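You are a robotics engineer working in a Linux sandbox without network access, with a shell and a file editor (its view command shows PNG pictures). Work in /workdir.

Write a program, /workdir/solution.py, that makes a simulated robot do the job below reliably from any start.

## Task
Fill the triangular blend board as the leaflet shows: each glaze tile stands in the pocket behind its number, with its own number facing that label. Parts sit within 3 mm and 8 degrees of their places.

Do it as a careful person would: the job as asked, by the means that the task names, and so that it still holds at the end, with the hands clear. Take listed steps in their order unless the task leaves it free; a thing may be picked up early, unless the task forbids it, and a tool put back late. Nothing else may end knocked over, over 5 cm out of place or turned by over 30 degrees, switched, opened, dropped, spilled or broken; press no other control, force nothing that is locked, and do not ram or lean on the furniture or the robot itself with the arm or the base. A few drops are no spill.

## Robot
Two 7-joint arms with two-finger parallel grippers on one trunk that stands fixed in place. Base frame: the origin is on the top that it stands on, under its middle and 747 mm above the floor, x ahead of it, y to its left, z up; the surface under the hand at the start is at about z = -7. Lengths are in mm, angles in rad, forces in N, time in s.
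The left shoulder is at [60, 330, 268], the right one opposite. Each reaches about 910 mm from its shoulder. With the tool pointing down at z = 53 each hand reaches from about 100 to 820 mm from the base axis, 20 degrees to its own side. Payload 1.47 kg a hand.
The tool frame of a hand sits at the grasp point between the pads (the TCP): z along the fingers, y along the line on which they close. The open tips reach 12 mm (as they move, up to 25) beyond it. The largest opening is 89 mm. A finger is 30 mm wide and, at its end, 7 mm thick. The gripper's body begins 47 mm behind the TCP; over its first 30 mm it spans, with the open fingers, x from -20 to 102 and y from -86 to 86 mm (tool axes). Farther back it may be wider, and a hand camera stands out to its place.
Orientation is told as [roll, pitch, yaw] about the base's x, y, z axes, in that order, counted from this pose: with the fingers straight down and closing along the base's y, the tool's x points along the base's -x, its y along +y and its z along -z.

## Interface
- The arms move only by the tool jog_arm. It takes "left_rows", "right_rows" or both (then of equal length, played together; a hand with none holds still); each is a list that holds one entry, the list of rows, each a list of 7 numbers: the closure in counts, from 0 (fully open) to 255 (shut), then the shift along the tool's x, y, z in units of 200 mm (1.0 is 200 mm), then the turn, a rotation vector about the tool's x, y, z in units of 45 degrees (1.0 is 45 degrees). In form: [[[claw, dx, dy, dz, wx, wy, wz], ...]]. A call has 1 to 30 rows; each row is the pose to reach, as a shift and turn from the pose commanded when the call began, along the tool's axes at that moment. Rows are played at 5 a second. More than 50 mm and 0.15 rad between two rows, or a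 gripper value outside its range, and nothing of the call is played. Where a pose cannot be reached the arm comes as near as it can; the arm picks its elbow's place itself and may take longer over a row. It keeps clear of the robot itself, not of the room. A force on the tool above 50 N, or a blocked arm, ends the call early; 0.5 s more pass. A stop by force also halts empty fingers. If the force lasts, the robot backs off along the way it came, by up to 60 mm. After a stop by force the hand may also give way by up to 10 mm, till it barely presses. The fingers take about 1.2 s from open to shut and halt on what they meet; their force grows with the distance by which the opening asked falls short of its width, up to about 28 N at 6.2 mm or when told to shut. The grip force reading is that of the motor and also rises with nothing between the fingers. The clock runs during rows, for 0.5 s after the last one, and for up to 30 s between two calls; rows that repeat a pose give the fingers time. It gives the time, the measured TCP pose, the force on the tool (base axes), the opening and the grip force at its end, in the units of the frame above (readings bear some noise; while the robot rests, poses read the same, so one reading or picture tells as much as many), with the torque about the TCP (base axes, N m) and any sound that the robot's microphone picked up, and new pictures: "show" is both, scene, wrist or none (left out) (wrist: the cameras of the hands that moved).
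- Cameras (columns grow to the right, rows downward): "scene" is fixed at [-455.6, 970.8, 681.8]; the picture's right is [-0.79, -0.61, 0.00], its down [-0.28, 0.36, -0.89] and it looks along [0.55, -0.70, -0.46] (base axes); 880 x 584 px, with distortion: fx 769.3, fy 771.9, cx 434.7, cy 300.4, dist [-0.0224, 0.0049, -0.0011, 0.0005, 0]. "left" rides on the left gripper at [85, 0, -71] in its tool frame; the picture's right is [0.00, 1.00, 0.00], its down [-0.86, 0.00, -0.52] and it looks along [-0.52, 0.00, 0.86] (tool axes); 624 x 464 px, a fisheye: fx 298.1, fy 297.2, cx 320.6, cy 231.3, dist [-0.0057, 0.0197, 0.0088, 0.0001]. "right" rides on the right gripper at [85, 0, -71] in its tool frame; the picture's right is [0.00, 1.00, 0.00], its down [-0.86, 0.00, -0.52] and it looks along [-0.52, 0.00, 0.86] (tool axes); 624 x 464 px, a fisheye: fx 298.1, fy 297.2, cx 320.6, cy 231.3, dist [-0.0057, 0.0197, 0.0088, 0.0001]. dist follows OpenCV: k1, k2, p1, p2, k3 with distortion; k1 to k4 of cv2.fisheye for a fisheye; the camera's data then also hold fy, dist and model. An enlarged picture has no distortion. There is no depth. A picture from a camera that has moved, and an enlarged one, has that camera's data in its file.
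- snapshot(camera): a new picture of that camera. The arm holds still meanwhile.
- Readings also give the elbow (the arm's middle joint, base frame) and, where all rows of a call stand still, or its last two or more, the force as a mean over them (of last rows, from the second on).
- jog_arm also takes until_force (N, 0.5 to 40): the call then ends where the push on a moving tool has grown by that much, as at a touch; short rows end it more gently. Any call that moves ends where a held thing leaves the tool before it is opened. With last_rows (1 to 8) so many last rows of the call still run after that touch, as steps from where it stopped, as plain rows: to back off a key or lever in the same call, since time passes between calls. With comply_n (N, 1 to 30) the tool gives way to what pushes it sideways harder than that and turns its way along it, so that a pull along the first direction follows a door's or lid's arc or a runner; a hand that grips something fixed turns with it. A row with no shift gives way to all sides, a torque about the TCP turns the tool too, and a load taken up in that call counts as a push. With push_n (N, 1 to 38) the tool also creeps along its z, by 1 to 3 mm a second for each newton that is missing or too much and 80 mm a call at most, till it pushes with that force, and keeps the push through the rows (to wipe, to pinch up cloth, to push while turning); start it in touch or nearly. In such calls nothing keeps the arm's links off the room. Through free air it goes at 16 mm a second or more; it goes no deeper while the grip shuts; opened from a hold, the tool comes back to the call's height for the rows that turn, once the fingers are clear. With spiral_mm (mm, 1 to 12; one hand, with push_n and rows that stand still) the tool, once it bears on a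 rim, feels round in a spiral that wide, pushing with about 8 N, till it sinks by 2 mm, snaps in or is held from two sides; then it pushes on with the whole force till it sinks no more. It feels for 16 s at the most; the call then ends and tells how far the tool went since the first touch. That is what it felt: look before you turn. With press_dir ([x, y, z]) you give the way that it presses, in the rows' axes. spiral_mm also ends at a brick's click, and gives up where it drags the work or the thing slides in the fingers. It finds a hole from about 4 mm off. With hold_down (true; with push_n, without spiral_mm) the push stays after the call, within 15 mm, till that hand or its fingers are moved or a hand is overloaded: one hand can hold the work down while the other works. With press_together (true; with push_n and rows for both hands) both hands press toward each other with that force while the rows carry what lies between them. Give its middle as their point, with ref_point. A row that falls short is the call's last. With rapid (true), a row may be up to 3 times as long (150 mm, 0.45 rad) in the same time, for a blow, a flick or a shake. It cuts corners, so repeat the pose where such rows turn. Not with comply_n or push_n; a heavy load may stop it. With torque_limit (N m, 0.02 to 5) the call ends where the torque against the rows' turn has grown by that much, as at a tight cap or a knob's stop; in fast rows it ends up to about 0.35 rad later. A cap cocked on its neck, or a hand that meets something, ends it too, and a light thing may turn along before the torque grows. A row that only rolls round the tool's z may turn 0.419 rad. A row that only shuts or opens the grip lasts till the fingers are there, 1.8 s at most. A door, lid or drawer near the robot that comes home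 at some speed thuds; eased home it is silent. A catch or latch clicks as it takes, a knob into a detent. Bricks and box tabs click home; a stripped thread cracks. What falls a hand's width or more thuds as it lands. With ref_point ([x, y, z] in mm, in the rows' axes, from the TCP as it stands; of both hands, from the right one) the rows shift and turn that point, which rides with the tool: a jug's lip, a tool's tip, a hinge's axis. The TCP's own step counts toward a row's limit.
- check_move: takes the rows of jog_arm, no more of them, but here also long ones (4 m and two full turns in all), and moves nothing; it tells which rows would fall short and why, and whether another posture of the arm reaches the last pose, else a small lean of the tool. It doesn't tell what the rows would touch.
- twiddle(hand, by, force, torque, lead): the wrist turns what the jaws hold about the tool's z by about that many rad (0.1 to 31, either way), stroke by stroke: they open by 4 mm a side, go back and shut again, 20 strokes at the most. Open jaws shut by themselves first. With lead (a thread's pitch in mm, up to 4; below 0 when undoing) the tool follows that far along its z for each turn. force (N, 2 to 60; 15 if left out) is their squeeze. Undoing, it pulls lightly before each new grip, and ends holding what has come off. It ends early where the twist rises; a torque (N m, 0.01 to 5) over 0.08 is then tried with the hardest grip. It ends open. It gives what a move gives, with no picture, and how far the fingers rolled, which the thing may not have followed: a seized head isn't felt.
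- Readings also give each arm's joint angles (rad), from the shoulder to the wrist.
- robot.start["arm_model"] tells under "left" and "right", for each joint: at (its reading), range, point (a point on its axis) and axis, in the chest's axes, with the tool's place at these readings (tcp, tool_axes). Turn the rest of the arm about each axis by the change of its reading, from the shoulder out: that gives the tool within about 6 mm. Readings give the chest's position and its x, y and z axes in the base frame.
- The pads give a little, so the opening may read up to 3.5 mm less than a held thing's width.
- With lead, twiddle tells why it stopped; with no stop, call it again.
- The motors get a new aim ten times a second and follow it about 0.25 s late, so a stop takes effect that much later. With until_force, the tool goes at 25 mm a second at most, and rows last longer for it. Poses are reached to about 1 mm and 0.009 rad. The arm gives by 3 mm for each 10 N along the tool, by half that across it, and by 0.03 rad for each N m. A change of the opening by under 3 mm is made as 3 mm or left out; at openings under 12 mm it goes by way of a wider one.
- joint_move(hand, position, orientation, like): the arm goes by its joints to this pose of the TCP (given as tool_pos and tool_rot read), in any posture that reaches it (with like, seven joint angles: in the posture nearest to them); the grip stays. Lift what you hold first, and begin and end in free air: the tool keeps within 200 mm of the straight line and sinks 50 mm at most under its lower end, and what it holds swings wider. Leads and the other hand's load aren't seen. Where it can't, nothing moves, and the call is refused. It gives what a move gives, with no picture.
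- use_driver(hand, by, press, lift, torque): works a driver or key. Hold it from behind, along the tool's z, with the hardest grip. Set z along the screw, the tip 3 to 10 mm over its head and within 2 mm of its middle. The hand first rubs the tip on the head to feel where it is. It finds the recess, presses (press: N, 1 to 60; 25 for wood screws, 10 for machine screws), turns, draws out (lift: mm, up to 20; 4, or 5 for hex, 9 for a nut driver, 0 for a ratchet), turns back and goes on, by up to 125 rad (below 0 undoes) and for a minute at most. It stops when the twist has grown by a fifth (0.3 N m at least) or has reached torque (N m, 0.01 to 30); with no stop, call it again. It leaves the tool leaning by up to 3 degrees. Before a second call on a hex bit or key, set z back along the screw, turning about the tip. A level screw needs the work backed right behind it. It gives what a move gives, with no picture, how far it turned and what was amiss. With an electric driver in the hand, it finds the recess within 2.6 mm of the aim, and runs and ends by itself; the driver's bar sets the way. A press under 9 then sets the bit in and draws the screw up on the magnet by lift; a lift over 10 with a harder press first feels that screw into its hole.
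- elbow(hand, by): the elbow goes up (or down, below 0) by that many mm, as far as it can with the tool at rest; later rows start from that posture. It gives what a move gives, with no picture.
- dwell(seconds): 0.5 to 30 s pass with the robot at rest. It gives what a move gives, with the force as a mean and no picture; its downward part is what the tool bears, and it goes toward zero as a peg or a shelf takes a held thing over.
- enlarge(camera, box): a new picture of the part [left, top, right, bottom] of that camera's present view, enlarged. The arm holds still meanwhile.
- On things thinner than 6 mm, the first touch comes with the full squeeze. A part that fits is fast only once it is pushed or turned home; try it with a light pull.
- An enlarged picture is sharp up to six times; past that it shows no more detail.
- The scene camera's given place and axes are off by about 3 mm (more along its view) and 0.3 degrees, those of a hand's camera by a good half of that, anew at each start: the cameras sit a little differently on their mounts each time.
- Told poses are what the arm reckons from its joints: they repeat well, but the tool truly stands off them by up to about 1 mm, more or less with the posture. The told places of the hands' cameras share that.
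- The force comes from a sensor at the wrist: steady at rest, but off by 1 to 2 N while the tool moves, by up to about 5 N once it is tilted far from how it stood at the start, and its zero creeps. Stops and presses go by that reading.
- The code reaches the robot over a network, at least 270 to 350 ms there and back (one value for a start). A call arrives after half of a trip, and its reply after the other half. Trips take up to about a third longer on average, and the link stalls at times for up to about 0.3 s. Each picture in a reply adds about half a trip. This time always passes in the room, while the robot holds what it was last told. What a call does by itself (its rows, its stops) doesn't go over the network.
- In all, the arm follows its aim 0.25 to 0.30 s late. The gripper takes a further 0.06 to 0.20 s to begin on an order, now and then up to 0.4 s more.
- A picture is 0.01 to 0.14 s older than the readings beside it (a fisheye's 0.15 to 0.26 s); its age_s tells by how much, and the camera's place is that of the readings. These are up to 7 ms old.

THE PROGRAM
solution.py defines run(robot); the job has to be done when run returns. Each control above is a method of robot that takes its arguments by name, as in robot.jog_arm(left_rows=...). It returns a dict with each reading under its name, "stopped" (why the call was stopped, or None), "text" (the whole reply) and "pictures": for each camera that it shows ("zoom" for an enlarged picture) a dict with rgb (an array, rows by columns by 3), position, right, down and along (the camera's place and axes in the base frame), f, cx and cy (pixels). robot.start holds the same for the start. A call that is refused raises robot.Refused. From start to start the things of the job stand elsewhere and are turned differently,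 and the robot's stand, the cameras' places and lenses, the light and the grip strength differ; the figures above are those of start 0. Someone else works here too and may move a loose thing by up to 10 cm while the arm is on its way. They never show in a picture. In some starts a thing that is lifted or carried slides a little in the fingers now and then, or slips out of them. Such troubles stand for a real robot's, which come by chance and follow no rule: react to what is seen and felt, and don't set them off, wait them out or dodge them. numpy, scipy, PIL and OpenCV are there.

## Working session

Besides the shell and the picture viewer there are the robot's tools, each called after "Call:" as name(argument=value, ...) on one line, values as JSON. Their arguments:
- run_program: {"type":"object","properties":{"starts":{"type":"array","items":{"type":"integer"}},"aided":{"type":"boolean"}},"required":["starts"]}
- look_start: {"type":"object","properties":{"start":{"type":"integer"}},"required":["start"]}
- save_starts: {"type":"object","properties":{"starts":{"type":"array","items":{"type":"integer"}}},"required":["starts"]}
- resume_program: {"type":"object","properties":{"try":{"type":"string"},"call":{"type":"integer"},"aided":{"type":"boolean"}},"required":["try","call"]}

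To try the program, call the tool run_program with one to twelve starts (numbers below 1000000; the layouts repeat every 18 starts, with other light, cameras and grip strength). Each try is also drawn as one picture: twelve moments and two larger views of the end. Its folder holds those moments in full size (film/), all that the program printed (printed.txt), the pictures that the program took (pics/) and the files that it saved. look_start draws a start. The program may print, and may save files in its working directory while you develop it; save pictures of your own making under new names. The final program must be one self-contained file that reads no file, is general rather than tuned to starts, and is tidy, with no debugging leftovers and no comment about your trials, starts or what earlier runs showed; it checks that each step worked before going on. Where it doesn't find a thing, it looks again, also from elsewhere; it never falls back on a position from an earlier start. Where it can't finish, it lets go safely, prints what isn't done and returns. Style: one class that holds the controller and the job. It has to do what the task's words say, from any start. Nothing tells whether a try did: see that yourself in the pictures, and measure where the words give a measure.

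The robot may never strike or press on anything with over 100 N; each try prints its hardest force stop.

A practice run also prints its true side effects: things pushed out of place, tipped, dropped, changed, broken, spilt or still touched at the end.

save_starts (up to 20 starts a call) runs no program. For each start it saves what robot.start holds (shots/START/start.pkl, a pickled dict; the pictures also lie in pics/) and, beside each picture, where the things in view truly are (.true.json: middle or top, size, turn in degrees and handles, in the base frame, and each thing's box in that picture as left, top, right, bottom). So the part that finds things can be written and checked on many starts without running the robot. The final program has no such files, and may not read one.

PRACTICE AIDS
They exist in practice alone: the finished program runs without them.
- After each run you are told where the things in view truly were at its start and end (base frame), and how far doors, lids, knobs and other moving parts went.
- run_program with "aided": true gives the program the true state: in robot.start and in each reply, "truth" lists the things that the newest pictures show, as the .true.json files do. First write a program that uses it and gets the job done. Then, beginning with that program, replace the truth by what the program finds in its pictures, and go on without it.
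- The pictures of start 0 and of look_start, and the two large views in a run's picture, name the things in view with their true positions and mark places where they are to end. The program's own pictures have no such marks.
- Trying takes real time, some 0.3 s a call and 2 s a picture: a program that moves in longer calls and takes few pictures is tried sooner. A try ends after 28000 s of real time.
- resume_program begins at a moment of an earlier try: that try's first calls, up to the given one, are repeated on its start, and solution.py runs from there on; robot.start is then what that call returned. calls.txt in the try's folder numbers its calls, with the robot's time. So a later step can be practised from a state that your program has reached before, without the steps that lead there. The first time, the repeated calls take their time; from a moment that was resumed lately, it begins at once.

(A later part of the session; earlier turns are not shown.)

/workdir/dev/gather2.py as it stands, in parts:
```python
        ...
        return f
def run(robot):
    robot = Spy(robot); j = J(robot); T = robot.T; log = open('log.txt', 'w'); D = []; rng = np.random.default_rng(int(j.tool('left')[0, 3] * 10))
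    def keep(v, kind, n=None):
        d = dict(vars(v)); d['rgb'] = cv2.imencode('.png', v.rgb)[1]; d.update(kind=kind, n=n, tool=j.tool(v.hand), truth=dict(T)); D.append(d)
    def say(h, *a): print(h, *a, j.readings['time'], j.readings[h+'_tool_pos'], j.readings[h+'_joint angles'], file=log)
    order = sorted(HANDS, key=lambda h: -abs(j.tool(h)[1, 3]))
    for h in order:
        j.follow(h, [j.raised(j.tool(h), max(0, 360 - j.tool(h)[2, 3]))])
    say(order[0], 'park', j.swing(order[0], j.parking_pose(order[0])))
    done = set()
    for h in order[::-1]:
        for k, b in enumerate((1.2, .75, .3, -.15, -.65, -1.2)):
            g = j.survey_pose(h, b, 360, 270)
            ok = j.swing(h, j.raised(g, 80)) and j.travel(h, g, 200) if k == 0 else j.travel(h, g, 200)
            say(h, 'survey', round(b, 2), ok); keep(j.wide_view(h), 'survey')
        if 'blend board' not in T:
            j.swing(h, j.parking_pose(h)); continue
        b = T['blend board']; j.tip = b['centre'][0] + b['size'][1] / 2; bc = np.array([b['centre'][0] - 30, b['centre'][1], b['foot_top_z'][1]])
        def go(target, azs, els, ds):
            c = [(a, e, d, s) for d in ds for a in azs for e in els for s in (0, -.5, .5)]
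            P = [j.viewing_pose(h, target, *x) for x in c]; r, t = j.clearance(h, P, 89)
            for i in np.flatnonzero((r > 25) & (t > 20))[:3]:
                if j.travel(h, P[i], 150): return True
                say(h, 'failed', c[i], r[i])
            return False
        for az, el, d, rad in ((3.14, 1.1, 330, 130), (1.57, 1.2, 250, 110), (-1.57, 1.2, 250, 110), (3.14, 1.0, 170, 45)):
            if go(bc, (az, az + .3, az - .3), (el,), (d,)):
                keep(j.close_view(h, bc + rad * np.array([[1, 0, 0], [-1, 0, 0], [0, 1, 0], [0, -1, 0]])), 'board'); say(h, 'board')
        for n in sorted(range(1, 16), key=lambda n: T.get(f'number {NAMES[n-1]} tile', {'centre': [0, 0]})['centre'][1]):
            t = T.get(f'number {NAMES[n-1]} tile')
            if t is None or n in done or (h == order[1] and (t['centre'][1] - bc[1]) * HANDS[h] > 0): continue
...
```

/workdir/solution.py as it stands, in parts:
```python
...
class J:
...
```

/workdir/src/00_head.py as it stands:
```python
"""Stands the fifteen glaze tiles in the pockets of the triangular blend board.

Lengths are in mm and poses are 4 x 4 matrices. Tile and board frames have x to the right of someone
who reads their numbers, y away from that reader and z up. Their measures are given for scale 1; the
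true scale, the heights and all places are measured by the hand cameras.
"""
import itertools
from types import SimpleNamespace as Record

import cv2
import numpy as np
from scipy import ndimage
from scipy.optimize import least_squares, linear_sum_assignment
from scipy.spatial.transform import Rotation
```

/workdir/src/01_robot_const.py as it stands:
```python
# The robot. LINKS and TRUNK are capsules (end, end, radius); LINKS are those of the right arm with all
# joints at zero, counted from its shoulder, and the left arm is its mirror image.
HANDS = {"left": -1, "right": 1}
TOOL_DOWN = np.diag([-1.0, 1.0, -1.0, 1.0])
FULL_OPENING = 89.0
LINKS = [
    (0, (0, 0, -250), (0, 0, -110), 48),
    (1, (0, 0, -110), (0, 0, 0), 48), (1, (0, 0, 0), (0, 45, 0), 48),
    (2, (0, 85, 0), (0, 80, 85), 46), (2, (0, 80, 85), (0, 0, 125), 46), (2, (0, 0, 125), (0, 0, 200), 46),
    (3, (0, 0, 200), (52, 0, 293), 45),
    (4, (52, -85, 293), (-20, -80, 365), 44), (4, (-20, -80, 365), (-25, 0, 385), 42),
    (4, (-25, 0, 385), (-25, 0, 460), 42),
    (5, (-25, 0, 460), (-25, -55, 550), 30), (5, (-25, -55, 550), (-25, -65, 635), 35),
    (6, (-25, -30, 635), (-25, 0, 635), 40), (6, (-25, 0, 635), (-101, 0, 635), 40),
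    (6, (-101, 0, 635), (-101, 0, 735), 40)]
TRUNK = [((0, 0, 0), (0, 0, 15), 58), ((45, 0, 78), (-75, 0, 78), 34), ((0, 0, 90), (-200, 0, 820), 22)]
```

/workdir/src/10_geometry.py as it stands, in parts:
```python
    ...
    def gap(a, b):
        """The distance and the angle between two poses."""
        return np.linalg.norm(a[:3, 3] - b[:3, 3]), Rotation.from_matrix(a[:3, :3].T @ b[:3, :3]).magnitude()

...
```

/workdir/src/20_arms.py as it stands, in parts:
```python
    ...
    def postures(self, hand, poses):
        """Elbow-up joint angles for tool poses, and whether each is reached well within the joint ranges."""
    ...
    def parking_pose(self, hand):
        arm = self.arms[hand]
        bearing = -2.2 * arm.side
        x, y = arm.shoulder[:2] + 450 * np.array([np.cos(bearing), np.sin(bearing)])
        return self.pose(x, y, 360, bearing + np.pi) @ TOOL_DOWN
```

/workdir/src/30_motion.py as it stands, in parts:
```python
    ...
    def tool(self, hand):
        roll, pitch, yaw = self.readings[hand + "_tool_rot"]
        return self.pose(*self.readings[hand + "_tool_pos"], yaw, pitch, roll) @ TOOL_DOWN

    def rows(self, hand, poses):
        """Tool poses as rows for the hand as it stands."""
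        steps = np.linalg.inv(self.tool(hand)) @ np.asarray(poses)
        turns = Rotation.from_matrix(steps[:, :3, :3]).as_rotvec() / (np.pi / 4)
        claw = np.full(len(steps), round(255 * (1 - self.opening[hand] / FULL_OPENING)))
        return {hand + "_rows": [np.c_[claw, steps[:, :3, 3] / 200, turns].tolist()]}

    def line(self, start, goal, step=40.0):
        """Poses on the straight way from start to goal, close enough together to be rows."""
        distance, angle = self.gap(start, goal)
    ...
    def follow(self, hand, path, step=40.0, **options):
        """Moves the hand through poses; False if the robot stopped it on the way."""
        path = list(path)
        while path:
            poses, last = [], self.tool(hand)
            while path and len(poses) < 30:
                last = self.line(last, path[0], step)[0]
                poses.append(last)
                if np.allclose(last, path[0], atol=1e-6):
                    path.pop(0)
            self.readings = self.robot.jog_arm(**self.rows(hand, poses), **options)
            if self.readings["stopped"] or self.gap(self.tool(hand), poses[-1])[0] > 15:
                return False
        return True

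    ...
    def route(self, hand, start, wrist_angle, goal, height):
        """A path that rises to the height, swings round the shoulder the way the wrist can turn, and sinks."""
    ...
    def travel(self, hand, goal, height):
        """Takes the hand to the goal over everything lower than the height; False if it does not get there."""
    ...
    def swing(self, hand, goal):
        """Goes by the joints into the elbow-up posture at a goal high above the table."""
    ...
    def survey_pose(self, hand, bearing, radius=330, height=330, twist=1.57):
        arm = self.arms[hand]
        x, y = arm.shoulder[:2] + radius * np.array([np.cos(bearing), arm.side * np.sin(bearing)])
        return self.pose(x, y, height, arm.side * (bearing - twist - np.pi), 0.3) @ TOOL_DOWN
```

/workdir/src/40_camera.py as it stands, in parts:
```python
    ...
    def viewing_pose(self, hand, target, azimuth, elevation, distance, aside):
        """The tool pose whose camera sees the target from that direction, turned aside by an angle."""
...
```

View /workdir/dev/m1.png

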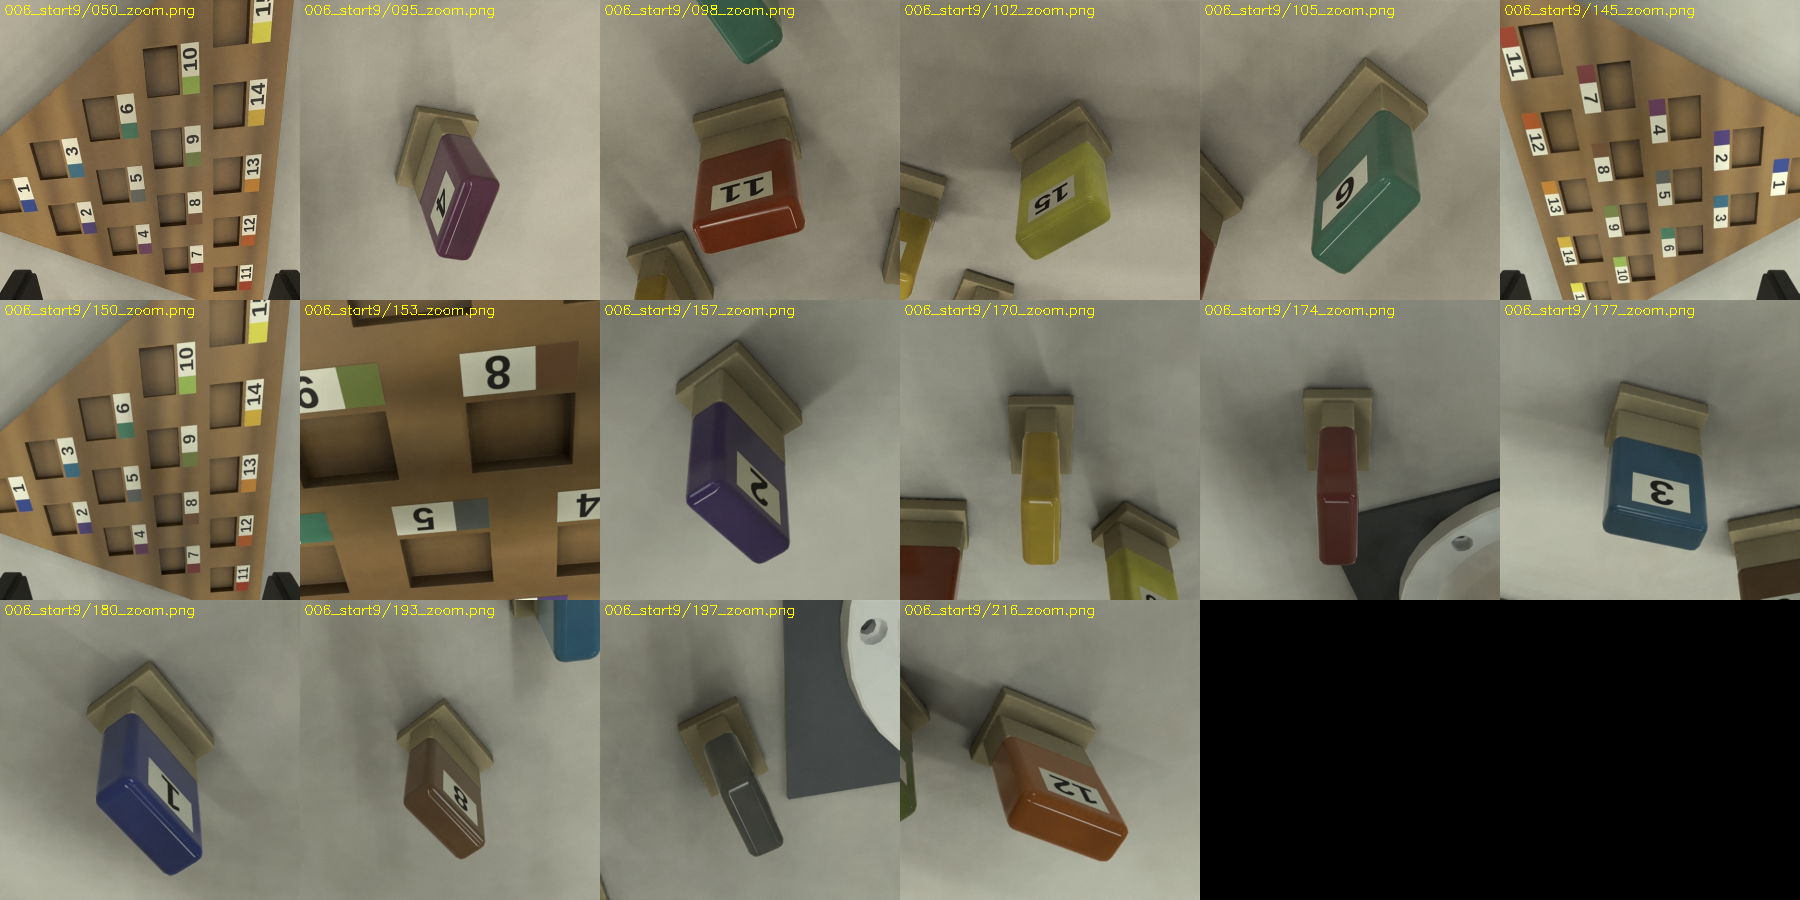

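```bash
cd /workdir && python3 - <<'E'
s=open('dev/gather2.py').read()
a=s.index('def run(robot)')
s=s[:a]+'''
def run(robot):
    j = J(robot)
    def say(h, *a): print(h, *a, j.readings['time'], j.readings[h+'_tool_pos'], j.readings[h+'_joint angles'])
    j.swing('left', j.parking_pose('left')); h='right'
    j.swing(h, j.survey_pose(h,1.2,360,350)); j.travel(h, j.survey_pose(h,-1.2,360,270),200); say(h)
    bc=np.array([350,68,26.])
    def chk(g):
        path=j.route(h,j.tool(h),j.readings[h+'_joint angles'][6],g,150)
        picks = np.unique(np.linspace(0, len(path) - 1, min(len(path), 30)).round().astype(int))
        try: print(len(path), j.postures(h,[g])[0].round(2), robot.check_move(**j.rows(h,[path[i] for i in picks]))['text'])
        except robot.Refused as e: print('refused',e)
    G=[j.viewing_pose(h,bc,3.14,1.1,330,0),j.viewing_pose(h,bc,1.57,1.2,250,0)]
    for g in G: chk(g)
    j.readings=robot.elbow(hand=h,by=200); say(h,'elbow')
    for g in G: chk(g)
    j.swing(h,j.tool(h)); say(h,'swing')
    for g in G: chk(g)
    for k in range(3):
        j.follow(h,[j.tool(h)]*10); say(h,'still')
    for b in (0,1.2,0,-1.2,0,1.2):
        print(j.travel(h, j.survey_pose(h,b,360,270),200)); say(h,b, j.postures(h,[j.tool(h)])[0].round(2))
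'''
open('dev/t1.py','w').write(s)
E
(cat src/00_head.py src/01_robot_const.py; echo "class J:"; cat src/10_geometry.py src/20_arms.py src/30_motion.py src/40_camera.py dev/t1.py) > solution.py
```

```text
(no output)
```

Call:
run_program(starts=[9])

```text
start 9: the program ran to its end; ended at 55 s after 27 calls; force stops 0; side effects: none; picture: runs/007_start9/film.png
truly, at the start (base frame, mm): number one tile middle [343.0, 280.0, 26.0], turned -99.0 degrees; number two tile middle [432.0, -308.0, 26.0], turned 176.0 degrees; number three tile middle [448.0, 261.0, 26.0], turned -84.0 degrees; number four tile middle [279.0, -175.0, 26.0], turned -104.0 degrees; number five tile middle [164.0, 366.0, 27.0], turned -72.0 degrees; number six tile middle [486.0, -109.0, 27.0], turned -84.0 degrees; number seven tile middle [119.0, 222.0, 26.0], turned -108.0 degrees; number eight tile middle [480.0, 325.0, 26.0], turned -52.0 degrees; number nine tile middle [241.0, 374.0, 26.0], turned -113.0 degrees; number ten tile middle [497.0, -232.0, 26.0], turned -122.0 degrees; number eleven tile middle [463.0, -162.0, 27.0], turned 168.0 degrees; number twelve tile middle [228.0, 423.0, 26.0], turned -83.0 degrees; number thirteen tile middle [245.0, 310.0, 26.0], turned -54.0 degrees; number fourteen tile middle [410.0, -198.0, 26.0], turned -99.0 degrees; number fifteen tile middle [378.0, -141.0, 27.0], turned -44.0 degrees; blend board middle [382.0, 68.0, 12.0], turned -84.0 degrees
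truly, at the end (base frame, mm): number one tile middle [343.0, 280.0, 26.0], turned -99.0 degrees; number two tile middle [432.0, -308.0, 26.0], turned 176.0 degrees; number three tile middle [448.0, 261.0, 26.0], turned -84.0 degrees; number four tile middle [279.0, -175.0, 26.0], turned -104.0 degrees; number five tile middle [164.0, 366.0, 27.0], turned -72.0 degrees; number six tile middle [486.0, -109.0, 27.0], turned -84.0 degrees; number seven tile middle [119.0, 222.0, 26.0], turned -108.0 degrees; number eight tile middle [480.0, 325.0, 26.0], turned -52.0 degrees; number nine tile middle [241.0, 374.0, 26.0], turned -113.0 degrees; number ten tile middle [497.0, -232.0, 26.0], turned -122.0 degrees; number eleven tile middle [463.0, -162.0, 27.0], turned 168.0 degrees; number twelve tile middle [228.0, 423.0, 26.0], turned -83.0 degrees; number thirteen tile middle [245.0, 310.0, 26.0], turned -54.0 degrees; number fourteen tile middle [410.0, -198.0, 26.0], turned -99.0 degrees; number fifteen tile middle [378.0, -141.0, 27.0], turned -44.0 degrees; blend board middle [382.0, 68.0, 12.0], turned -84.0 degrees
2, 23, 24, 25, 26, 27, 28, 29, 30 (row 22: joint 7 at its end (1 is at the shoulder); short by 15.0 mm and 2.164 rad; another posture of the arm reaches the last pose)
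right elbow 18.9 [192.7, -664.0, 267.5] [-0.443, -0.415, -0.483, 2.288, -0.485, 1.356, 2.018]
62 [[ 1.07 -0.07  0.    2.06 -0.05  1.13 -2.05]] right hand would fall short: row 16, 17, 18, 19, 20, 21, 22, 23, 24, 25, 26, 27, 28, 29, 30 (row 16: the arm would meet the robot's body; short by 13.0 mm and 1.745 rad; another posture of the arm reaches the last pose)
42 [[ 0.94  0.12  0.    2.04  0.04  0.94 -0.65]] right hand would fall short: row 22, 23, 24, 25, 26, 27, 28, 29, 30 (row 22: joint 7 at its end (1 is at the shoulder); short by 15.0 mm and 2.164 rad; another posture of the arm reaches the last pose)
right swing 21.3 [193.0, -664.0, 267.2] [-1.014, -0.367, 0.002, 2.304, -0.307, 1.274, 1.854]
62 [[ 1.07 -0.07  0.    2.06 -0.05  1.13 -2.05]] right hand would fall short: row 16, 17, 18, 19, 20, 21, 22, 23, 24, 25, 26, 27, 28, 29, 30 (row 16: the arm would meet the robot's body; short by 13.0 mm and 1.728 rad; another posture of the arm reaches the last pose)
42 [[ 0.94  0.12  0.    2.04  0.04  0.94 -0.65]] right hand would fall short: row 22, 23, 24, 25, 26, 27, 28, 29, 30 (row 22: joint 7 at its end (1 is at the shoulder); short by 15.0 mm and 2.164 rad; another posture of the arm reaches the last pose)
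right still 24.8 [193.1, -664.0, 267.5] [-1.011, -0.367, 0.0, 2.304, -0.309, 1.274, 1.854]
right still 27.6 [193.1, -664.0, 267.5] [-1.011, -0.367, 0.0, 2.304, -0.309, 1.274, 1.854]
right still 30.5 [193.1, -664.0, 267.5] [-1.011, -0.367, 0.0, 2.304, -0.309, 1.274, 1.854]
True
right 0 [[ 0.18 -0.37  0.    2.3  -0.31  1.28  1.85]] 34.6 [420.0, -329.7, 269.9] [-0.398, -0.429, 0.496, 2.309, -0.103, 1.232, 1.66]
True
right 1.2 [[ 1.38 -0.36  0.    2.29 -0.31  1.29  1.85]] 38.5 [191.1, 6.0, 270.8] [0.291, -0.637, 0.887, 2.295, 0.19, 1.255, 1.398]
True
right 0 [[ 0.18 -0.36  0.    2.3  -0.3   1.27  1.84]] 42.5 [421.8, -329.5, 268.7] [-0.41, -0.422, 0.508, 2.304, -0.098, 1.232, 1.66]
True
right -1.2 [[-1.01 -0.37  0.    2.3  -0.31  1.28  1.85]] 46.5 [191.2, -665.5, 271.1] [-0.986, -0.368, -0.024, 2.297, -0.319, 1.283, 1.862]
True
right 0 [[ 0.19 -0.37  0.    2.3  -0.31  1.28  1.85]] 50.5 [419.5, -328.5, 270.0] [-0.41, -0.435, 0.513, 2.311, -0.098, 1.232, 1.662]
True
right 1.2 [[ 1.38 -0.37  0.    2.3  -0.31  1.28  1.85]] 54.5 [190.6, 4.9, 269.8] [0.311, -0.641, 0.871, 2.309, 0.19, 1.246, 1.391]
```

```bash
cd /workdir && cat runs/007_start9/printed.txt
```

```text
right 16.5 [192.2, -664.2, 267.6] [0.133, -0.658, -0.892, 2.253, -0.74, 1.557, 2.258]
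62 [[ 1.07 -0.07  0.    2.06 -0.05  1.13 -2.05]] right hand would fall short: row 16, 17, 18, 19, 20, 21, 22, 23, 24, 25, 26, 27, 28, 29, 30 (row 16: the arm would meet the robot's body; short by 13.0 mm and 1.745 rad; another posture of the arm reaches the last pose)
42 [[ 0.94  0.12  0.    2.04  0.04  0.94 -0.65]] right hand would fall short: row 22, 23, 24, 25, 26, 27, 28, 29, 30 (row 22: joint 7 at its end (1 is at the shoulder); short by 15.0 mm and 2.164 rad; another posture of the arm reaches the last pose)
right elbow 18.9 [192.7, -664.0, 267.5] [-0.443, -0.415, -0.483, 2.288, -0.485, 1.356, 2.018]
62 [[ 1.07 -0.07  0.    2.06 -0.05  1.13 -2.05]] right hand would fall short: row 16, 17, 18, 19, 20, 21, 22, 23, 24, 25, 26, 27, 28, 29, 30 (row 16: the arm would meet the robot's body; short by 13.0 mm and 1.745 rad; another posture of the arm reaches the last pose)
42 [[ 0.94  0.12  0.    2.04  0.04  0.94 -0.65]] right hand would fall short: row 22, 23, 24, 25, 26, 27, 28, 29, 30 (row 22: joint 7 at its end (1 is at the shoulder); short by 15.0 mm and 2.164 rad; another posture of the arm reaches the last pose)
right swing 21.3 [193.0, -664.0, 267.2] [-1.014, -0.367, 0.002, 2.304, -0.307, 1.274, 1.854]
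62 [[ 1.07 -0.07  0.    2.06 -0.05  1.13 -2.05]] right hand would fall short: row 16, 17, 18, 19, 20, 21, 22, 23, 24, 25, 26, 27, 28, 29, 30 (row 16: the arm would meet the robot's body; short by 13.0 mm and 1.728 rad; another posture of the arm reaches the last pose)
42 [[ 0.94  0.12  0.    2.04  0.04  0.94 -0.65]] right hand would fall short: row 22, 23, 24, 25, 26, 27, 28, 29, 30 (row 22: joint 7 at its end (1 is at the shoulder); short by 15.0 mm and 2.164 rad; another posture of the arm reaches the last pose)
right still 24.8 [193.1, -664.0, 267.5] [-1.011, -0.367, 0.0, 2.304, -0.309, 1.274, 1.854]
right still 27.6 [193.1, -664.0, 267.5] [-1.011, -0.367, 0.0, 2.304, -0.309, 1.274, 1.854]
right still 30.5 [193.1, -664.0, 267.5] [-1.011, -0.367, 0.0, 2.304, -0.309, 1.274, 1.854]
True
right 0 [[ 0.18 -0.37  0.    2.3  -0.31  1.28  1.85]] 34.6 [420.0, -329.7, 269.9] [-0.398, -0.429, 0.496, 2.309, -0.103, 1.232, 1.66]
True
right 1.2 [[ 1.38 -0.36  0.    2.29 -0.31  1.29  1.85]] 38.5 [191.1, 6.0, 270.8] [0.291, -0.637, 0.887, 2.295, 0.19, 1.255, 1.398]
True
right 0 [[ 0.18 -0.36  0.    2.3  -0.3   1.27  1.84]] 42.5 [421.8, -329.5, 268.7] [-0.41, -0.422, 0.508, 2.304, -0.098, 1.232, 1.66]
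True
right -1.2 [[-1.01 -0.37  0.    2.3  -0.31  1.28  1.85]] 46.5 [191.2, -665.5, 271.1] [-0.986, -0.368, -0.024, 2.297, -0.319, 1.283, 1.862]
True
right 0 [[ 0.19 -0.37  0.    2.3  -0.31  1.28  1.85]] 50.5 [419.5, -328.5, 270.0] [-0.41, -0.435, 0.513, 2.311, -0.098, 1.232, 1.662]
True
right 1.2 [[ 1.38 -0.37  0.    2.3  -0.31  1.28  1.85]] 54.5 [190.6, 4.9, 269.8] [0.311, -0.641, 0.871, 2.309, 0.19, 1.246, 1.391]
```

```bash
cd /workdir && python3 - <<'E'
s=open('src/30_motion.py').read()
s=s.replace('''        turns = Rotation.from_matrix(steps[:, :3, :3]).as_rotvec() / (np.pi / 4)
''','''        turns = Rotation.from_matrix(steps[:, :3, :3]).as_rotvec()
        for before, turn in zip(turns, turns[1:]):
            long_way = turn * (1 - 2 * np.pi / max(np.linalg.norm(turn), 1e-9))
            if np.linalg.norm(long_way - before) < np.linalg.norm(turn - before):
                turn[:] = long_way
''').replace("steps[:, :3, 3] / 200, turns].tolist()","steps[:, :3, 3] / 200, turns / (np.pi / 4)].tolist()")
s=s.replace("while path and len(poses) < 30:","while path and len(poses) < 30 and self.gap(self.tool(hand), last)[1] < 2.7:")
open('src/30_motion.py','w').write(s)
s=open('dev/gather2.py').read()
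s=s.replace("        if 'blend board' not in T:","        j.swing(h, j.survey_pose(h, .4, 360, 350))\n        if 'blend board' not in T:")
open('dev/gather2.py','w').write(s)
E
(cat src/00_head.py src/01_robot_const.py; echo "class J:"; cat src/10_geometry.py src/20_arms.py src/30_motion.py src/40_camera.py dev/gather2.py) > solution.py
```

```text
(no output)
```

Call:
run_program(starts=[1,3,5,6,8,10,12,16], aided=true)

```text
start 1: the program ran to its end; ended at 246 s after 126 calls; force stops 0; side effects: none; picture: runs/008_start1/film.png
truly, at the start (base frame, mm): number one tile middle [432.0, 444.0, 27.0], turned -93.0 degrees; number three tile middle [513.0, 394.0, 27.0], turned -72.0 degrees; number four tile middle [129.0, 59.0, 28.0], turned -83.0 degrees; number five tile middle [444.0, 564.0, 28.0], turned 51.0 degrees; number six tile middle [336.0, -14.0, 28.0], turned -89.0 degrees; number seven tile middle [174.0, 462.0, 27.0], turned -140.0 degrees; number eight tile middle [528.0, 481.0, 27.0], turned -104.0 degrees; number nine tile middle [375.0, 502.0, 27.0], turned -92.0 degrees; number ten tile middle [356.0, -87.0, 27.0], turned -100.0 degrees; number eleven tile middle [408.0, -32.0, 28.0], turned -69.0 degrees; number twelve tile middle [221.0, 600.0, 27.0], turned -59.0 degrees; number thirteen tile middle [517.0, 550.0, 27.0], turned -117.0 degrees; number fourteen tile middle [280.0, -76.0, 28.0], turned -48.0 degrees; number fifteen tile middle [268.0, 9.0, 28.0], turned -89.0 degrees; leaflet middle [637.0, 102.0, 121.0], turned -94.0 degrees; blend board middle [391.0, 221.0, 12.0], turned -96.0 degrees
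truly, at the end (base frame, mm): number one tile middle [432.0, 444.0, 27.0], turned -93.0 degrees; number two tile middle [112.0, -58.0, 27.0], turned -136.0 degrees; number three tile middle [513.0, 394.0, 27.0], turned -72.0 degrees; number four tile middle [129.0, 59.0, 28.0], turned -83.0 degrees; number five tile middle [444.0, 564.0, 28.0], turned 51.0 degrees; number six tile middle [336.0, -14.0, 28.0], turned -89.0 degrees; number seven tile middle [174.0, 462.0, 27.0], turned -140.0 degrees; number eight tile middle [528.0, 481.0, 27.0], turned -104.0 degrees; number nine tile middle [375.0, 502.0, 27.0], turned -92.0 degrees; number ten tile middle [356.0, -87.0, 27.0], turned -100.0 degrees; number eleven tile middle [408.0, -32.0, 28.0], turned -69.0 degrees; number twelve tile middle [221.0, 600.0, 27.0], turned -59.0 degrees; number thirteen tile middle [517.0, 550.0, 27.0], turned -117.0 degrees; number fourteen tile middle [280.0, -76.0, 28.0], turned -48.0 degrees; number fifteen tile middle [268.0, 9.0, 28.0], turned -89.0 degrees

start 3: the program ran to its end; ended at 235 s after 127 calls; force stops 0; side effects: none; picture: runs/008_start3/film.png
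truly, at the start (base frame, mm): number one tile middle [385.0, 306.0, 22.0], turned -77.0 degrees; number two tile middle [350.0, -300.0, 21.0], turned -103.0 degrees; number three tile middle [320.0, 279.0, 22.0], turned -94.0 degrees; number four tile middle [161.0, -178.0, 22.0], turned -71.0 degrees; number five tile middle [165.0, 410.0, 22.0], turned 139.0 degrees; number six tile middle [410.0, -133.0, 22.0], turned -82.0 degrees; number seven tile middle [135.0, 239.0, 22.0], turned -69.0 degrees; number eight tile middle [445.0, 329.0, 21.0], turned -101.0 degrees; number nine tile middle [300.0, 360.0, 21.0], turned -91.0 degrees; number ten tile middle [477.0, -179.0, 21.0], turned -98.0 degrees; number eleven tile middle [430.0, -200.0, 22.0], turned -107.0 degrees; number thirteen tile middle [456.0, 442.0, 22.0], turned -102.0 degrees; number fourteen tile middle [212.0, -289.0, 22.0], turned -42.0 degrees; number fifteen tile middle [338.0, -152.0, 22.0], turned -112.0 degrees; leaflet middle [640.0, -12.0, 122.0], turned -87.0 degrees; blend board middle [366.0, 66.0, 6.0], turned -89.0 degrees
truly, at the end (base frame, mm): number one tile middle [385.0, 306.0, 22.0], turned -77.0 degrees; number two tile middle [350.0, -300.0, 21.0], turned -103.0 degrees; number three tile middle [320.0, 279.0, 22.0], turned -94.0 degrees; number four tile middle [161.0, -178.0, 22.0], turned -71.0 degrees; number five tile middle [165.0, 410.0, 22.0], turned 139.0 degrees; number six tile middle [410.0, -133.0, 22.0], turned -82.0 degrees; number seven tile middle [135.0, 239.0, 22.0], turned -69.0 degrees; number eight tile middle [445.0, 329.0, 21.0], turned -101.0 degrees; number nine tile middle [300.0, 360.0, 21.0], turned -91.0 degrees; number ten tile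 middle [477.0, -179.0, 21.0], turned -98.0 degrees; number eleven tile middle [430.0, -200.0, 22.0], turned -107.0 degrees; number twelve tile middle [101.0, 419.0, 22.0], turned -152.0 degrees; number thirteen tile middle [456.0, 442.0, 22.0], turned -102.0 degrees; number fourteen tile middle [212.0, -289.0, 22.0], turned -42.0 degrees; number fifteen tile middle [338.0, -152.0, 22.0], turned -112.0 degrees

start 5: the program ran to its end; ended at 223 s after 124 calls; force stops 0; side effects: none; picture: runs/008_start5/film.png
truly, at the start (base frame, mm): number one tile middle [276.0, 281.0, 29.0], turned 19.0 degrees; number two tile middle [186.0, -259.0, 29.0], turned 75.0 degrees; number three tile middle [354.0, 265.0, 29.0], turned -68.0 degrees; number four tile middle [108.0, -135.0, 29.0], turned -52.0 degrees; number five tile middle [319.0, 416.0, 30.0], turned -86.0 degrees; number six tile middle [397.0, -156.0, 30.0], turned -80.0 degrees; number seven tile middle [184.0, 283.0, 29.0], turned -90.0 degrees; number eight tile middle [433.0, 362.0, 29.0], turned 12.0 degrees; number nine tile middle [368.0, 333.0, 29.0], turned -92.0 degrees; number ten tile middle [317.0, -236.0, 29.0], turned -47.0 degrees; number eleven tile middle [522.0, -175.0, 30.0], turned -86.0 degrees; number twelve tile middle [150.0, 403.0, 29.0], turned -123.0 degrees; number thirteen tile middle [213.0, 429.0, 29.0], turned -116.0 degrees; number fourteen tile middle [252.0, -175.0, 29.0], turned 39.0 degrees; number fifteen tile middle [342.0, -150.0, 30.0], turned -105.0 degrees; leaflet middle [619.0, 139.0, 125.0], turned -91.0 degrees
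truly, at the end (base frame, mm): number one tile middle [276.0, 281.0, 29.0], turned 19.0 degrees; number two tile middle [186.0, -259.0, 29.0], turned 75.0 degrees; number three tile middle [354.0, 265.0, 29.0], turned -68.0 degrees; number four tile middle [108.0, -135.0, 29.0], turned -52.0 degrees; number five tile middle [319.0, 416.0, 30.0], turned -86.0 degrees; number six tile middle [397.0, -156.0, 30.0], turned -80.0 degrees; number seven tile middle [184.0, 283.0, 29.0], turned -90.0 degrees; number eight tile middle [433.0, 362.0, 29.0], turned 12.0 degrees; number nine tile middle [368.0, 333.0, 29.0], turned -92.0 degrees; number ten tile middle [317.0, -236.0, 29.0], turned -47.0 degrees; number eleven tile middle [522.0, -175.0, 30.0], turned -86.0 degrees; number twelve tile middle [150.0, 403.0, 29.0], turned -123.0 degrees; number thirteen tile middle [213.0, 429.0, 29.0], turned -116.0 degrees; number fourteen tile middle [252.0, -175.0, 29.0], turned 39.0 degrees; number fifteen tile middle [342.0, -150.0, 30.0], turned -105.0 degrees

start 6: the program ran to its end; ended at 249 s after 127 calls; force stops 0; side effects: none; picture: runs/008_start6/film.png
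truly, at the start (base frame, mm): number one tile middle [331.0, 6.0, 21.0], turned -131.0 degrees; number two tile middle [245.0, -547.0, 21.0], turned -50.0 degrees; number three tile middle [389.0, -37.0, 21.0], turned -87.0 degrees; number four tile middle [171.0, -440.0, 21.0], turned -80.0 degrees; number five tile middle [151.0, -39.0, 21.0], turned -80.0 degrees; number six tile middle [491.0, -317.0, 21.0], turned -87.0 degrees; number seven tile middle [333.0, 61.0, 21.0], turned 105.0 degrees; number eight tile middle [456.0, 41.0, 21.0], turned -10.0 degrees; number nine tile middle [200.0, 79.0, 20.0], turned 47.0 degrees; number ten tile middle [446.0, -502.0, 20.0], turned -85.0 degrees; number eleven tile middle [385.0, -496.0, 21.0], turned -98.0 degrees; number twelve tile middle [271.0, 89.0, 21.0], turned -120.0 degrees; number thirteen tile middle [231.0, 148.0, 21.0], turned -85.0 degrees; number fourteen tile middle [136.0, -532.0, 21.0], turned -125.0 degrees; number fifteen tile middle [228.0, -432.0, 21.0], turned -95.0 degrees; blend board middle [353.0, -223.0, 6.0], turned -89.0 degrees
truly, at the end (base frame, mm): number one tile middle [331.0, 6.0, 21.0], turned -131.0 degrees; number two tile middle [245.0, -547.0, 21.0], turned -50.0 degrees; number three tile middle [389.0, -37.0, 21.0], turned -87.0 degrees; number four tile middle [171.0, -440.0, 21.0], turned -80.0 degrees; number five tile middle [151.0, -39.0, 21.0], turned -80.0 degrees; number six tile middle [491.0, -317.0, 21.0], turned -87.0 degrees; number seven tile middle [333.0, 61.0, 21.0], turned 105.0 degrees; number eight tile middle [456.0, 41.0, 21.0], turned -10.0 degrees; number nine tile middle [200.0, 79.0, 20.0], turned 47.0 degrees; number ten tile middle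 [446.0, -502.0, 20.0], turned -85.0 degrees; number eleven tile middle [385.0, -496.0, 21.0], turned -98.0 degrees; number twelve tile middle [271.0, 89.0, 21.0], turned -120.0 degrees; number thirteen tile middle [231.0, 148.0, 21.0], turned -85.0 degrees; number fourteen tile middle [136.0, -532.0, 21.0], turned -125.0 degrees; number fifteen tile middle [228.0, -432.0, 21.0], turned -95.0 degrees

start 8: the program ran to its end; ended at 272 s after 132 calls; force stops 0; side effects: none; picture: runs/008_start8/film.png
truly, at the start (base frame, mm): number one tile middle [380.0, 469.0, 29.0], turned 135.0 degrees; number two tile middle [289.0, -184.0, 29.0], turned -91.0 degrees; number three tile middle [475.0, 432.0, 29.0], turned -76.0 degrees; number four tile middle [165.0, 66.0, 29.0], turned -96.0 degrees; number five tile middle [195.0, 400.0, 29.0], turned 24.0 degrees; number six tile middle [409.0, 16.0, 29.0], turned -88.0 degrees; number seven tile middle [251.0, 485.0, 29.0], turned -85.0 degrees; number eight tile middle [530.0, 424.0, 29.0], turned -62.0 degrees; number nine tile middle [445.0, 495.0, 28.0], turned 79.0 degrees; number ten tile middle [260.0, -80.0, 28.0], turned -151.0 degrees; number eleven tile middle [388.0, -54.0, 29.0], turned 3.0 degrees; number twelve tile middle [181.0, 586.0, 29.0], turned -78.0 degrees; number thirteen tile middle [421.0, 564.0, 29.0], turned -129.0 degrees; number fourteen tile middle [181.0, -108.0, 29.0], turned -121.0 degrees; number fifteen tile middle [273.0, -5.0, 29.0], turned -122.0 degrees; blend board middle [385.0, 210.0, 14.0], turned -94.0 degrees
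truly, at the end (base frame, mm): number one tile middle [380.0, 469.0, 29.0], turned 135.0 degrees; number two tile middle [289.0, -184.0, 29.0], turned -91.0 degrees; number three tile middle [475.0, 432.0, 29.0], turned -76.0 degrees; number four tile middle [165.0, 66.0, 29.0], turned -96.0 degrees; number five tile middle [195.0, 400.0, 29.0], turned 24.0 degrees; number six tile middle [409.0, 16.0, 29.0], turned -88.0 degrees; number seven tile middle [251.0, 485.0, 29.0], turned -85.0 degrees; number eight tile middle [530.0, 424.0, 29.0], turned -62.0 degrees; number nine tile middle [445.0, 495.0, 28.0], turned 79.0 degrees; number ten tile middle [260.0, -80.0, 28.0], turned -151.0 degrees; number eleven tile middle [388.0, -54.0, 29.0], turned 3.0 degrees; number twelve tile middle [181.0, 586.0, 29.0], turned -78.0 degrees; number thirteen tile middle [421.0, 564.0, 29.0], turned -129.0 degrees; number fourteen tile middle [181.0, -108.0, 29.0], turned -121.0 degrees; number fifteen tile middle [273.0, -5.0, 29.0], turned -122.0 degrees

start 10: the program ran to its end; ended at 259 s after 129 calls; force stops 0; side effects: none; picture: runs/008_start10/film.png
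truly, at the start (base frame, mm): number one tile middle [339.0, 271.0, 26.0], turned -96.0 degrees; number two tile middle [341.0, -401.0, 26.0], turned -67.0 degrees; number three tile middle [480.0, 240.0, 26.0], turned -93.0 degrees; number four tile middle [115.0, -56.0, 26.0], turned -107.0 degrees; number five tile middle [285.0, 285.0, 27.0], turned -108.0 degrees; number six tile middle [485.0, -119.0, 27.0], turned -94.0 degrees; number seven tile middle [146.0, 206.0, 26.0], turned 139.0 degrees; number eight tile middle [399.0, 274.0, 26.0], turned -77.0 degrees; number nine tile middle [360.0, 345.0, 26.0], turned -78.0 degrees; number ten tile middle [315.0, -285.0, 26.0], turned -88.0 degrees; number eleven tile middle [375.0, -227.0, 27.0], turned 121.0 degrees; number twelve tile middle [318.0, 469.0, 26.0], turned -58.0 degrees; number thirteen tile middle [389.0, 439.0, 26.0], turned -69.0 degrees; number fourteen tile middle [108.0, -213.0, 26.0], turned -104.0 degrees; number fifteen tile middle [252.0, -193.0, 27.0], turned -117.0 degrees; leaflet middle [635.0, -1.0, 129.0], turned -89.0 degrees
truly, at the end (base frame, mm): number one tile middle [339.0, 271.0, 26.0], turned -96.0 degrees; number two tile middle [341.0, -401.0, 26.0], turned -67.0 degrees; number three tile middle [480.0, 240.0, 26.0], turned -93.0 degrees; number four tile middle [115.0, -56.0, 26.0], turned -107.0 degrees; number five tile middle [285.0, 285.0, 27.0], turned -108.0 degrees; number six tile middle [485.0, -119.0, 27.0], turned -94.0 degrees; number seven tile middle [146.0, 206.0, 26.0], turned 139.0 degrees; number eight tile middle [399.0, 274.0, 26.0], turned -77.0 degrees; number nine tile middle [360.0, 345.0, 26.0], turned -78.0 degrees; number ten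 tile middle [315.0, -285.0, 26.0], turned -88.0 degrees; number eleven tile middle [375.0, -227.0, 27.0], turned 121.0 degrees; number twelve tile middle [318.0, 469.0, 26.0], turned -58.0 degrees; number thirteen tile middle [389.0, 439.0, 26.0], turned -69.0 degrees; number fourteen tile middle [108.0, -213.0, 26.0], turned -104.0 degrees; number fifteen tile middle [252.0, -193.0, 27.0], turned -117.0 degrees

start 12: the program ran to its end; ended at 233 s after 126 calls; force stops 0; side effects: none; picture: runs/008_start12/film.png
truly, at the start (base frame, mm): number one tile middle [326.0, 285.0, 27.0], turned 100.0 degrees; number two tile middle [203.0, -276.0, 27.0], turned -95.0 degrees; number three tile middle [482.0, 246.0, 27.0], turned -116.0 degrees; number four tile middle [129.0, -119.0, 27.0], turned -111.0 degrees; number five tile middle [226.0, 382.0, 28.0], turned -17.0 degrees; number six tile middle [396.0, -134.0, 28.0], turned -82.0 degrees; number seven tile middle [276.0, 298.0, 27.0], turned -80.0 degrees; number eight tile middle [411.0, 314.0, 27.0], turned -112.0 degrees; number nine tile middle [429.0, 372.0, 27.0], turned -94.0 degrees; number ten tile middle [345.0, -229.0, 27.0], turned -90.0 degrees; number eleven tile middle [477.0, -213.0, 28.0], turned 24.0 degrees; number twelve tile middle [156.0, 433.0, 27.0], turned -113.0 degrees; number thirteen tile middle [382.0, 410.0, 27.0], turned -111.0 degrees; number fourteen tile middle [223.0, -211.0, 27.0], turned -71.0 degrees; number fifteen tile middle [397.0, -197.0, 28.0], turned -106.0 degrees; leaflet middle [646.0, 24.0, 129.0], turned -86.0 degrees
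truly, at the end (base frame, mm): number one tile middle [326.0, 285.0, 27.0], turned 100.0 degrees; number two tile middle [203.0, -276.0, 27.0], turned -95.0 degrees; number three tile middle [482.0, 246.0, 27.0], turned -116.0 degrees; number four tile middle [129.0, -119.0, 27.0], turned -111.0 degrees; number five tile middle [226.0, 382.0, 28.0], turned -17.0 degrees; number six tile middle [396.0, -134.0, 28.0], turned -82.0 degrees; number seven tile middle [276.0, 298.0, 27.0], turned -80.0 degrees; number eight tile middle [411.0, 314.0, 27.0], turned -112.0 degrees; number nine tile middle [429.0, 372.0, 27.0], turned -94.0 degrees; number ten tile middle [345.0, -229.0, 27.0], turned -90.0 degrees; number eleven tile middle [477.0, -213.0, 28.0], turned 24.0 degrees; number twelve tile middle [156.0, 433.0, 27.0], turned -113.0 degrees; number thirteen tile middle [382.0, 410.0, 27.0], turned -111.0 degrees; number fourteen tile middle [223.0, -211.0, 27.0], turned -71.0 degrees; number fifteen tile middle [397.0, -197.0, 28.0], turned -106.0 degrees

start 16: the program ran to its end; ended at 251 s after 130 calls; force stops 0; side effects: none; picture: runs/008_start16/film.png
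truly, at the start (base frame, mm): number one tile middle [308.0, 476.0, 31.0], turned -158.0 degrees; number two tile middle [138.0, -151.0, 31.0], turned 165.0 degrees; number three tile middle [503.0, 358.0, 31.0], turned -90.0 degrees; number four tile middle [149.0, 80.0, 31.0], turned -45.0 degrees; number five tile middle [153.0, 470.0, 32.0], turned -101.0 degrees; number six tile middle [455.0, 128.0, 32.0], turned -99.0 degrees; number seven tile middle [254.0, 536.0, 31.0], turned -147.0 degrees; number eight tile middle [416.0, 495.0, 31.0], turned -104.0 degrees; number nine tile middle [373.0, 568.0, 31.0], turned -97.0 degrees; number ten tile middle [360.0, -74.0, 31.0], turned -104.0 degrees; number eleven tile middle [506.0, -6.0, 32.0], turned -89.0 degrees; number twelve tile middle [119.0, 585.0, 31.0], turned -121.0 degrees; number thirteen tile middle [266.0, 630.0, 31.0], turned 134.0 degrees; number fourteen tile middle [146.0, -47.0, 31.0], turned -91.0 degrees; number fifteen tile middle [301.0, -9.0, 32.0], turned -80.0 degrees; leaflet middle [639.0, 232.0, 138.0], turned -89.0 degrees
truly, at the end (base frame, mm): number one tile middle [308.0, 476.0, 31.0], turned -158.0 degrees; number two tile middle [138.0, -151.0, 31.0], turned 165.0 degrees; number three tile middle [503.0, 358.0, 31.0], turned -90.0 degrees; number four tile middle [149.0, 80.0, 31.0], turned -45.0 degrees; number five tile middle [153.0, 470.0, 32.0], turned -101.0 degrees; number seven tile middle [254.0, 536.0, 31.0], turned -147.0 degrees; number eight tile middle [416.0, 495.0, 31.0], turned -104.0 degrees; number nine tile middle [373.0, 568.0, 31.0], turned -97.0 degrees; number ten tile middle [360.0, -74.0, 31.0], turned -104.0 degrees; number eleven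 tile middle [506.0, -6.0, 32.0], turned -89.0 degrees; number twelve tile middle [119.0, 585.0, 31.0], turned -121.0 degrees; number thirteen tile middle [266.0, 630.0, 31.0], turned 134.0 degrees; number fourteen tile middle [146.0, -47.0, 31.0], turned -91.0 degrees; number fifteen tile middle [301.0, -9.0, 32.0], turned -80.0 degrees
```

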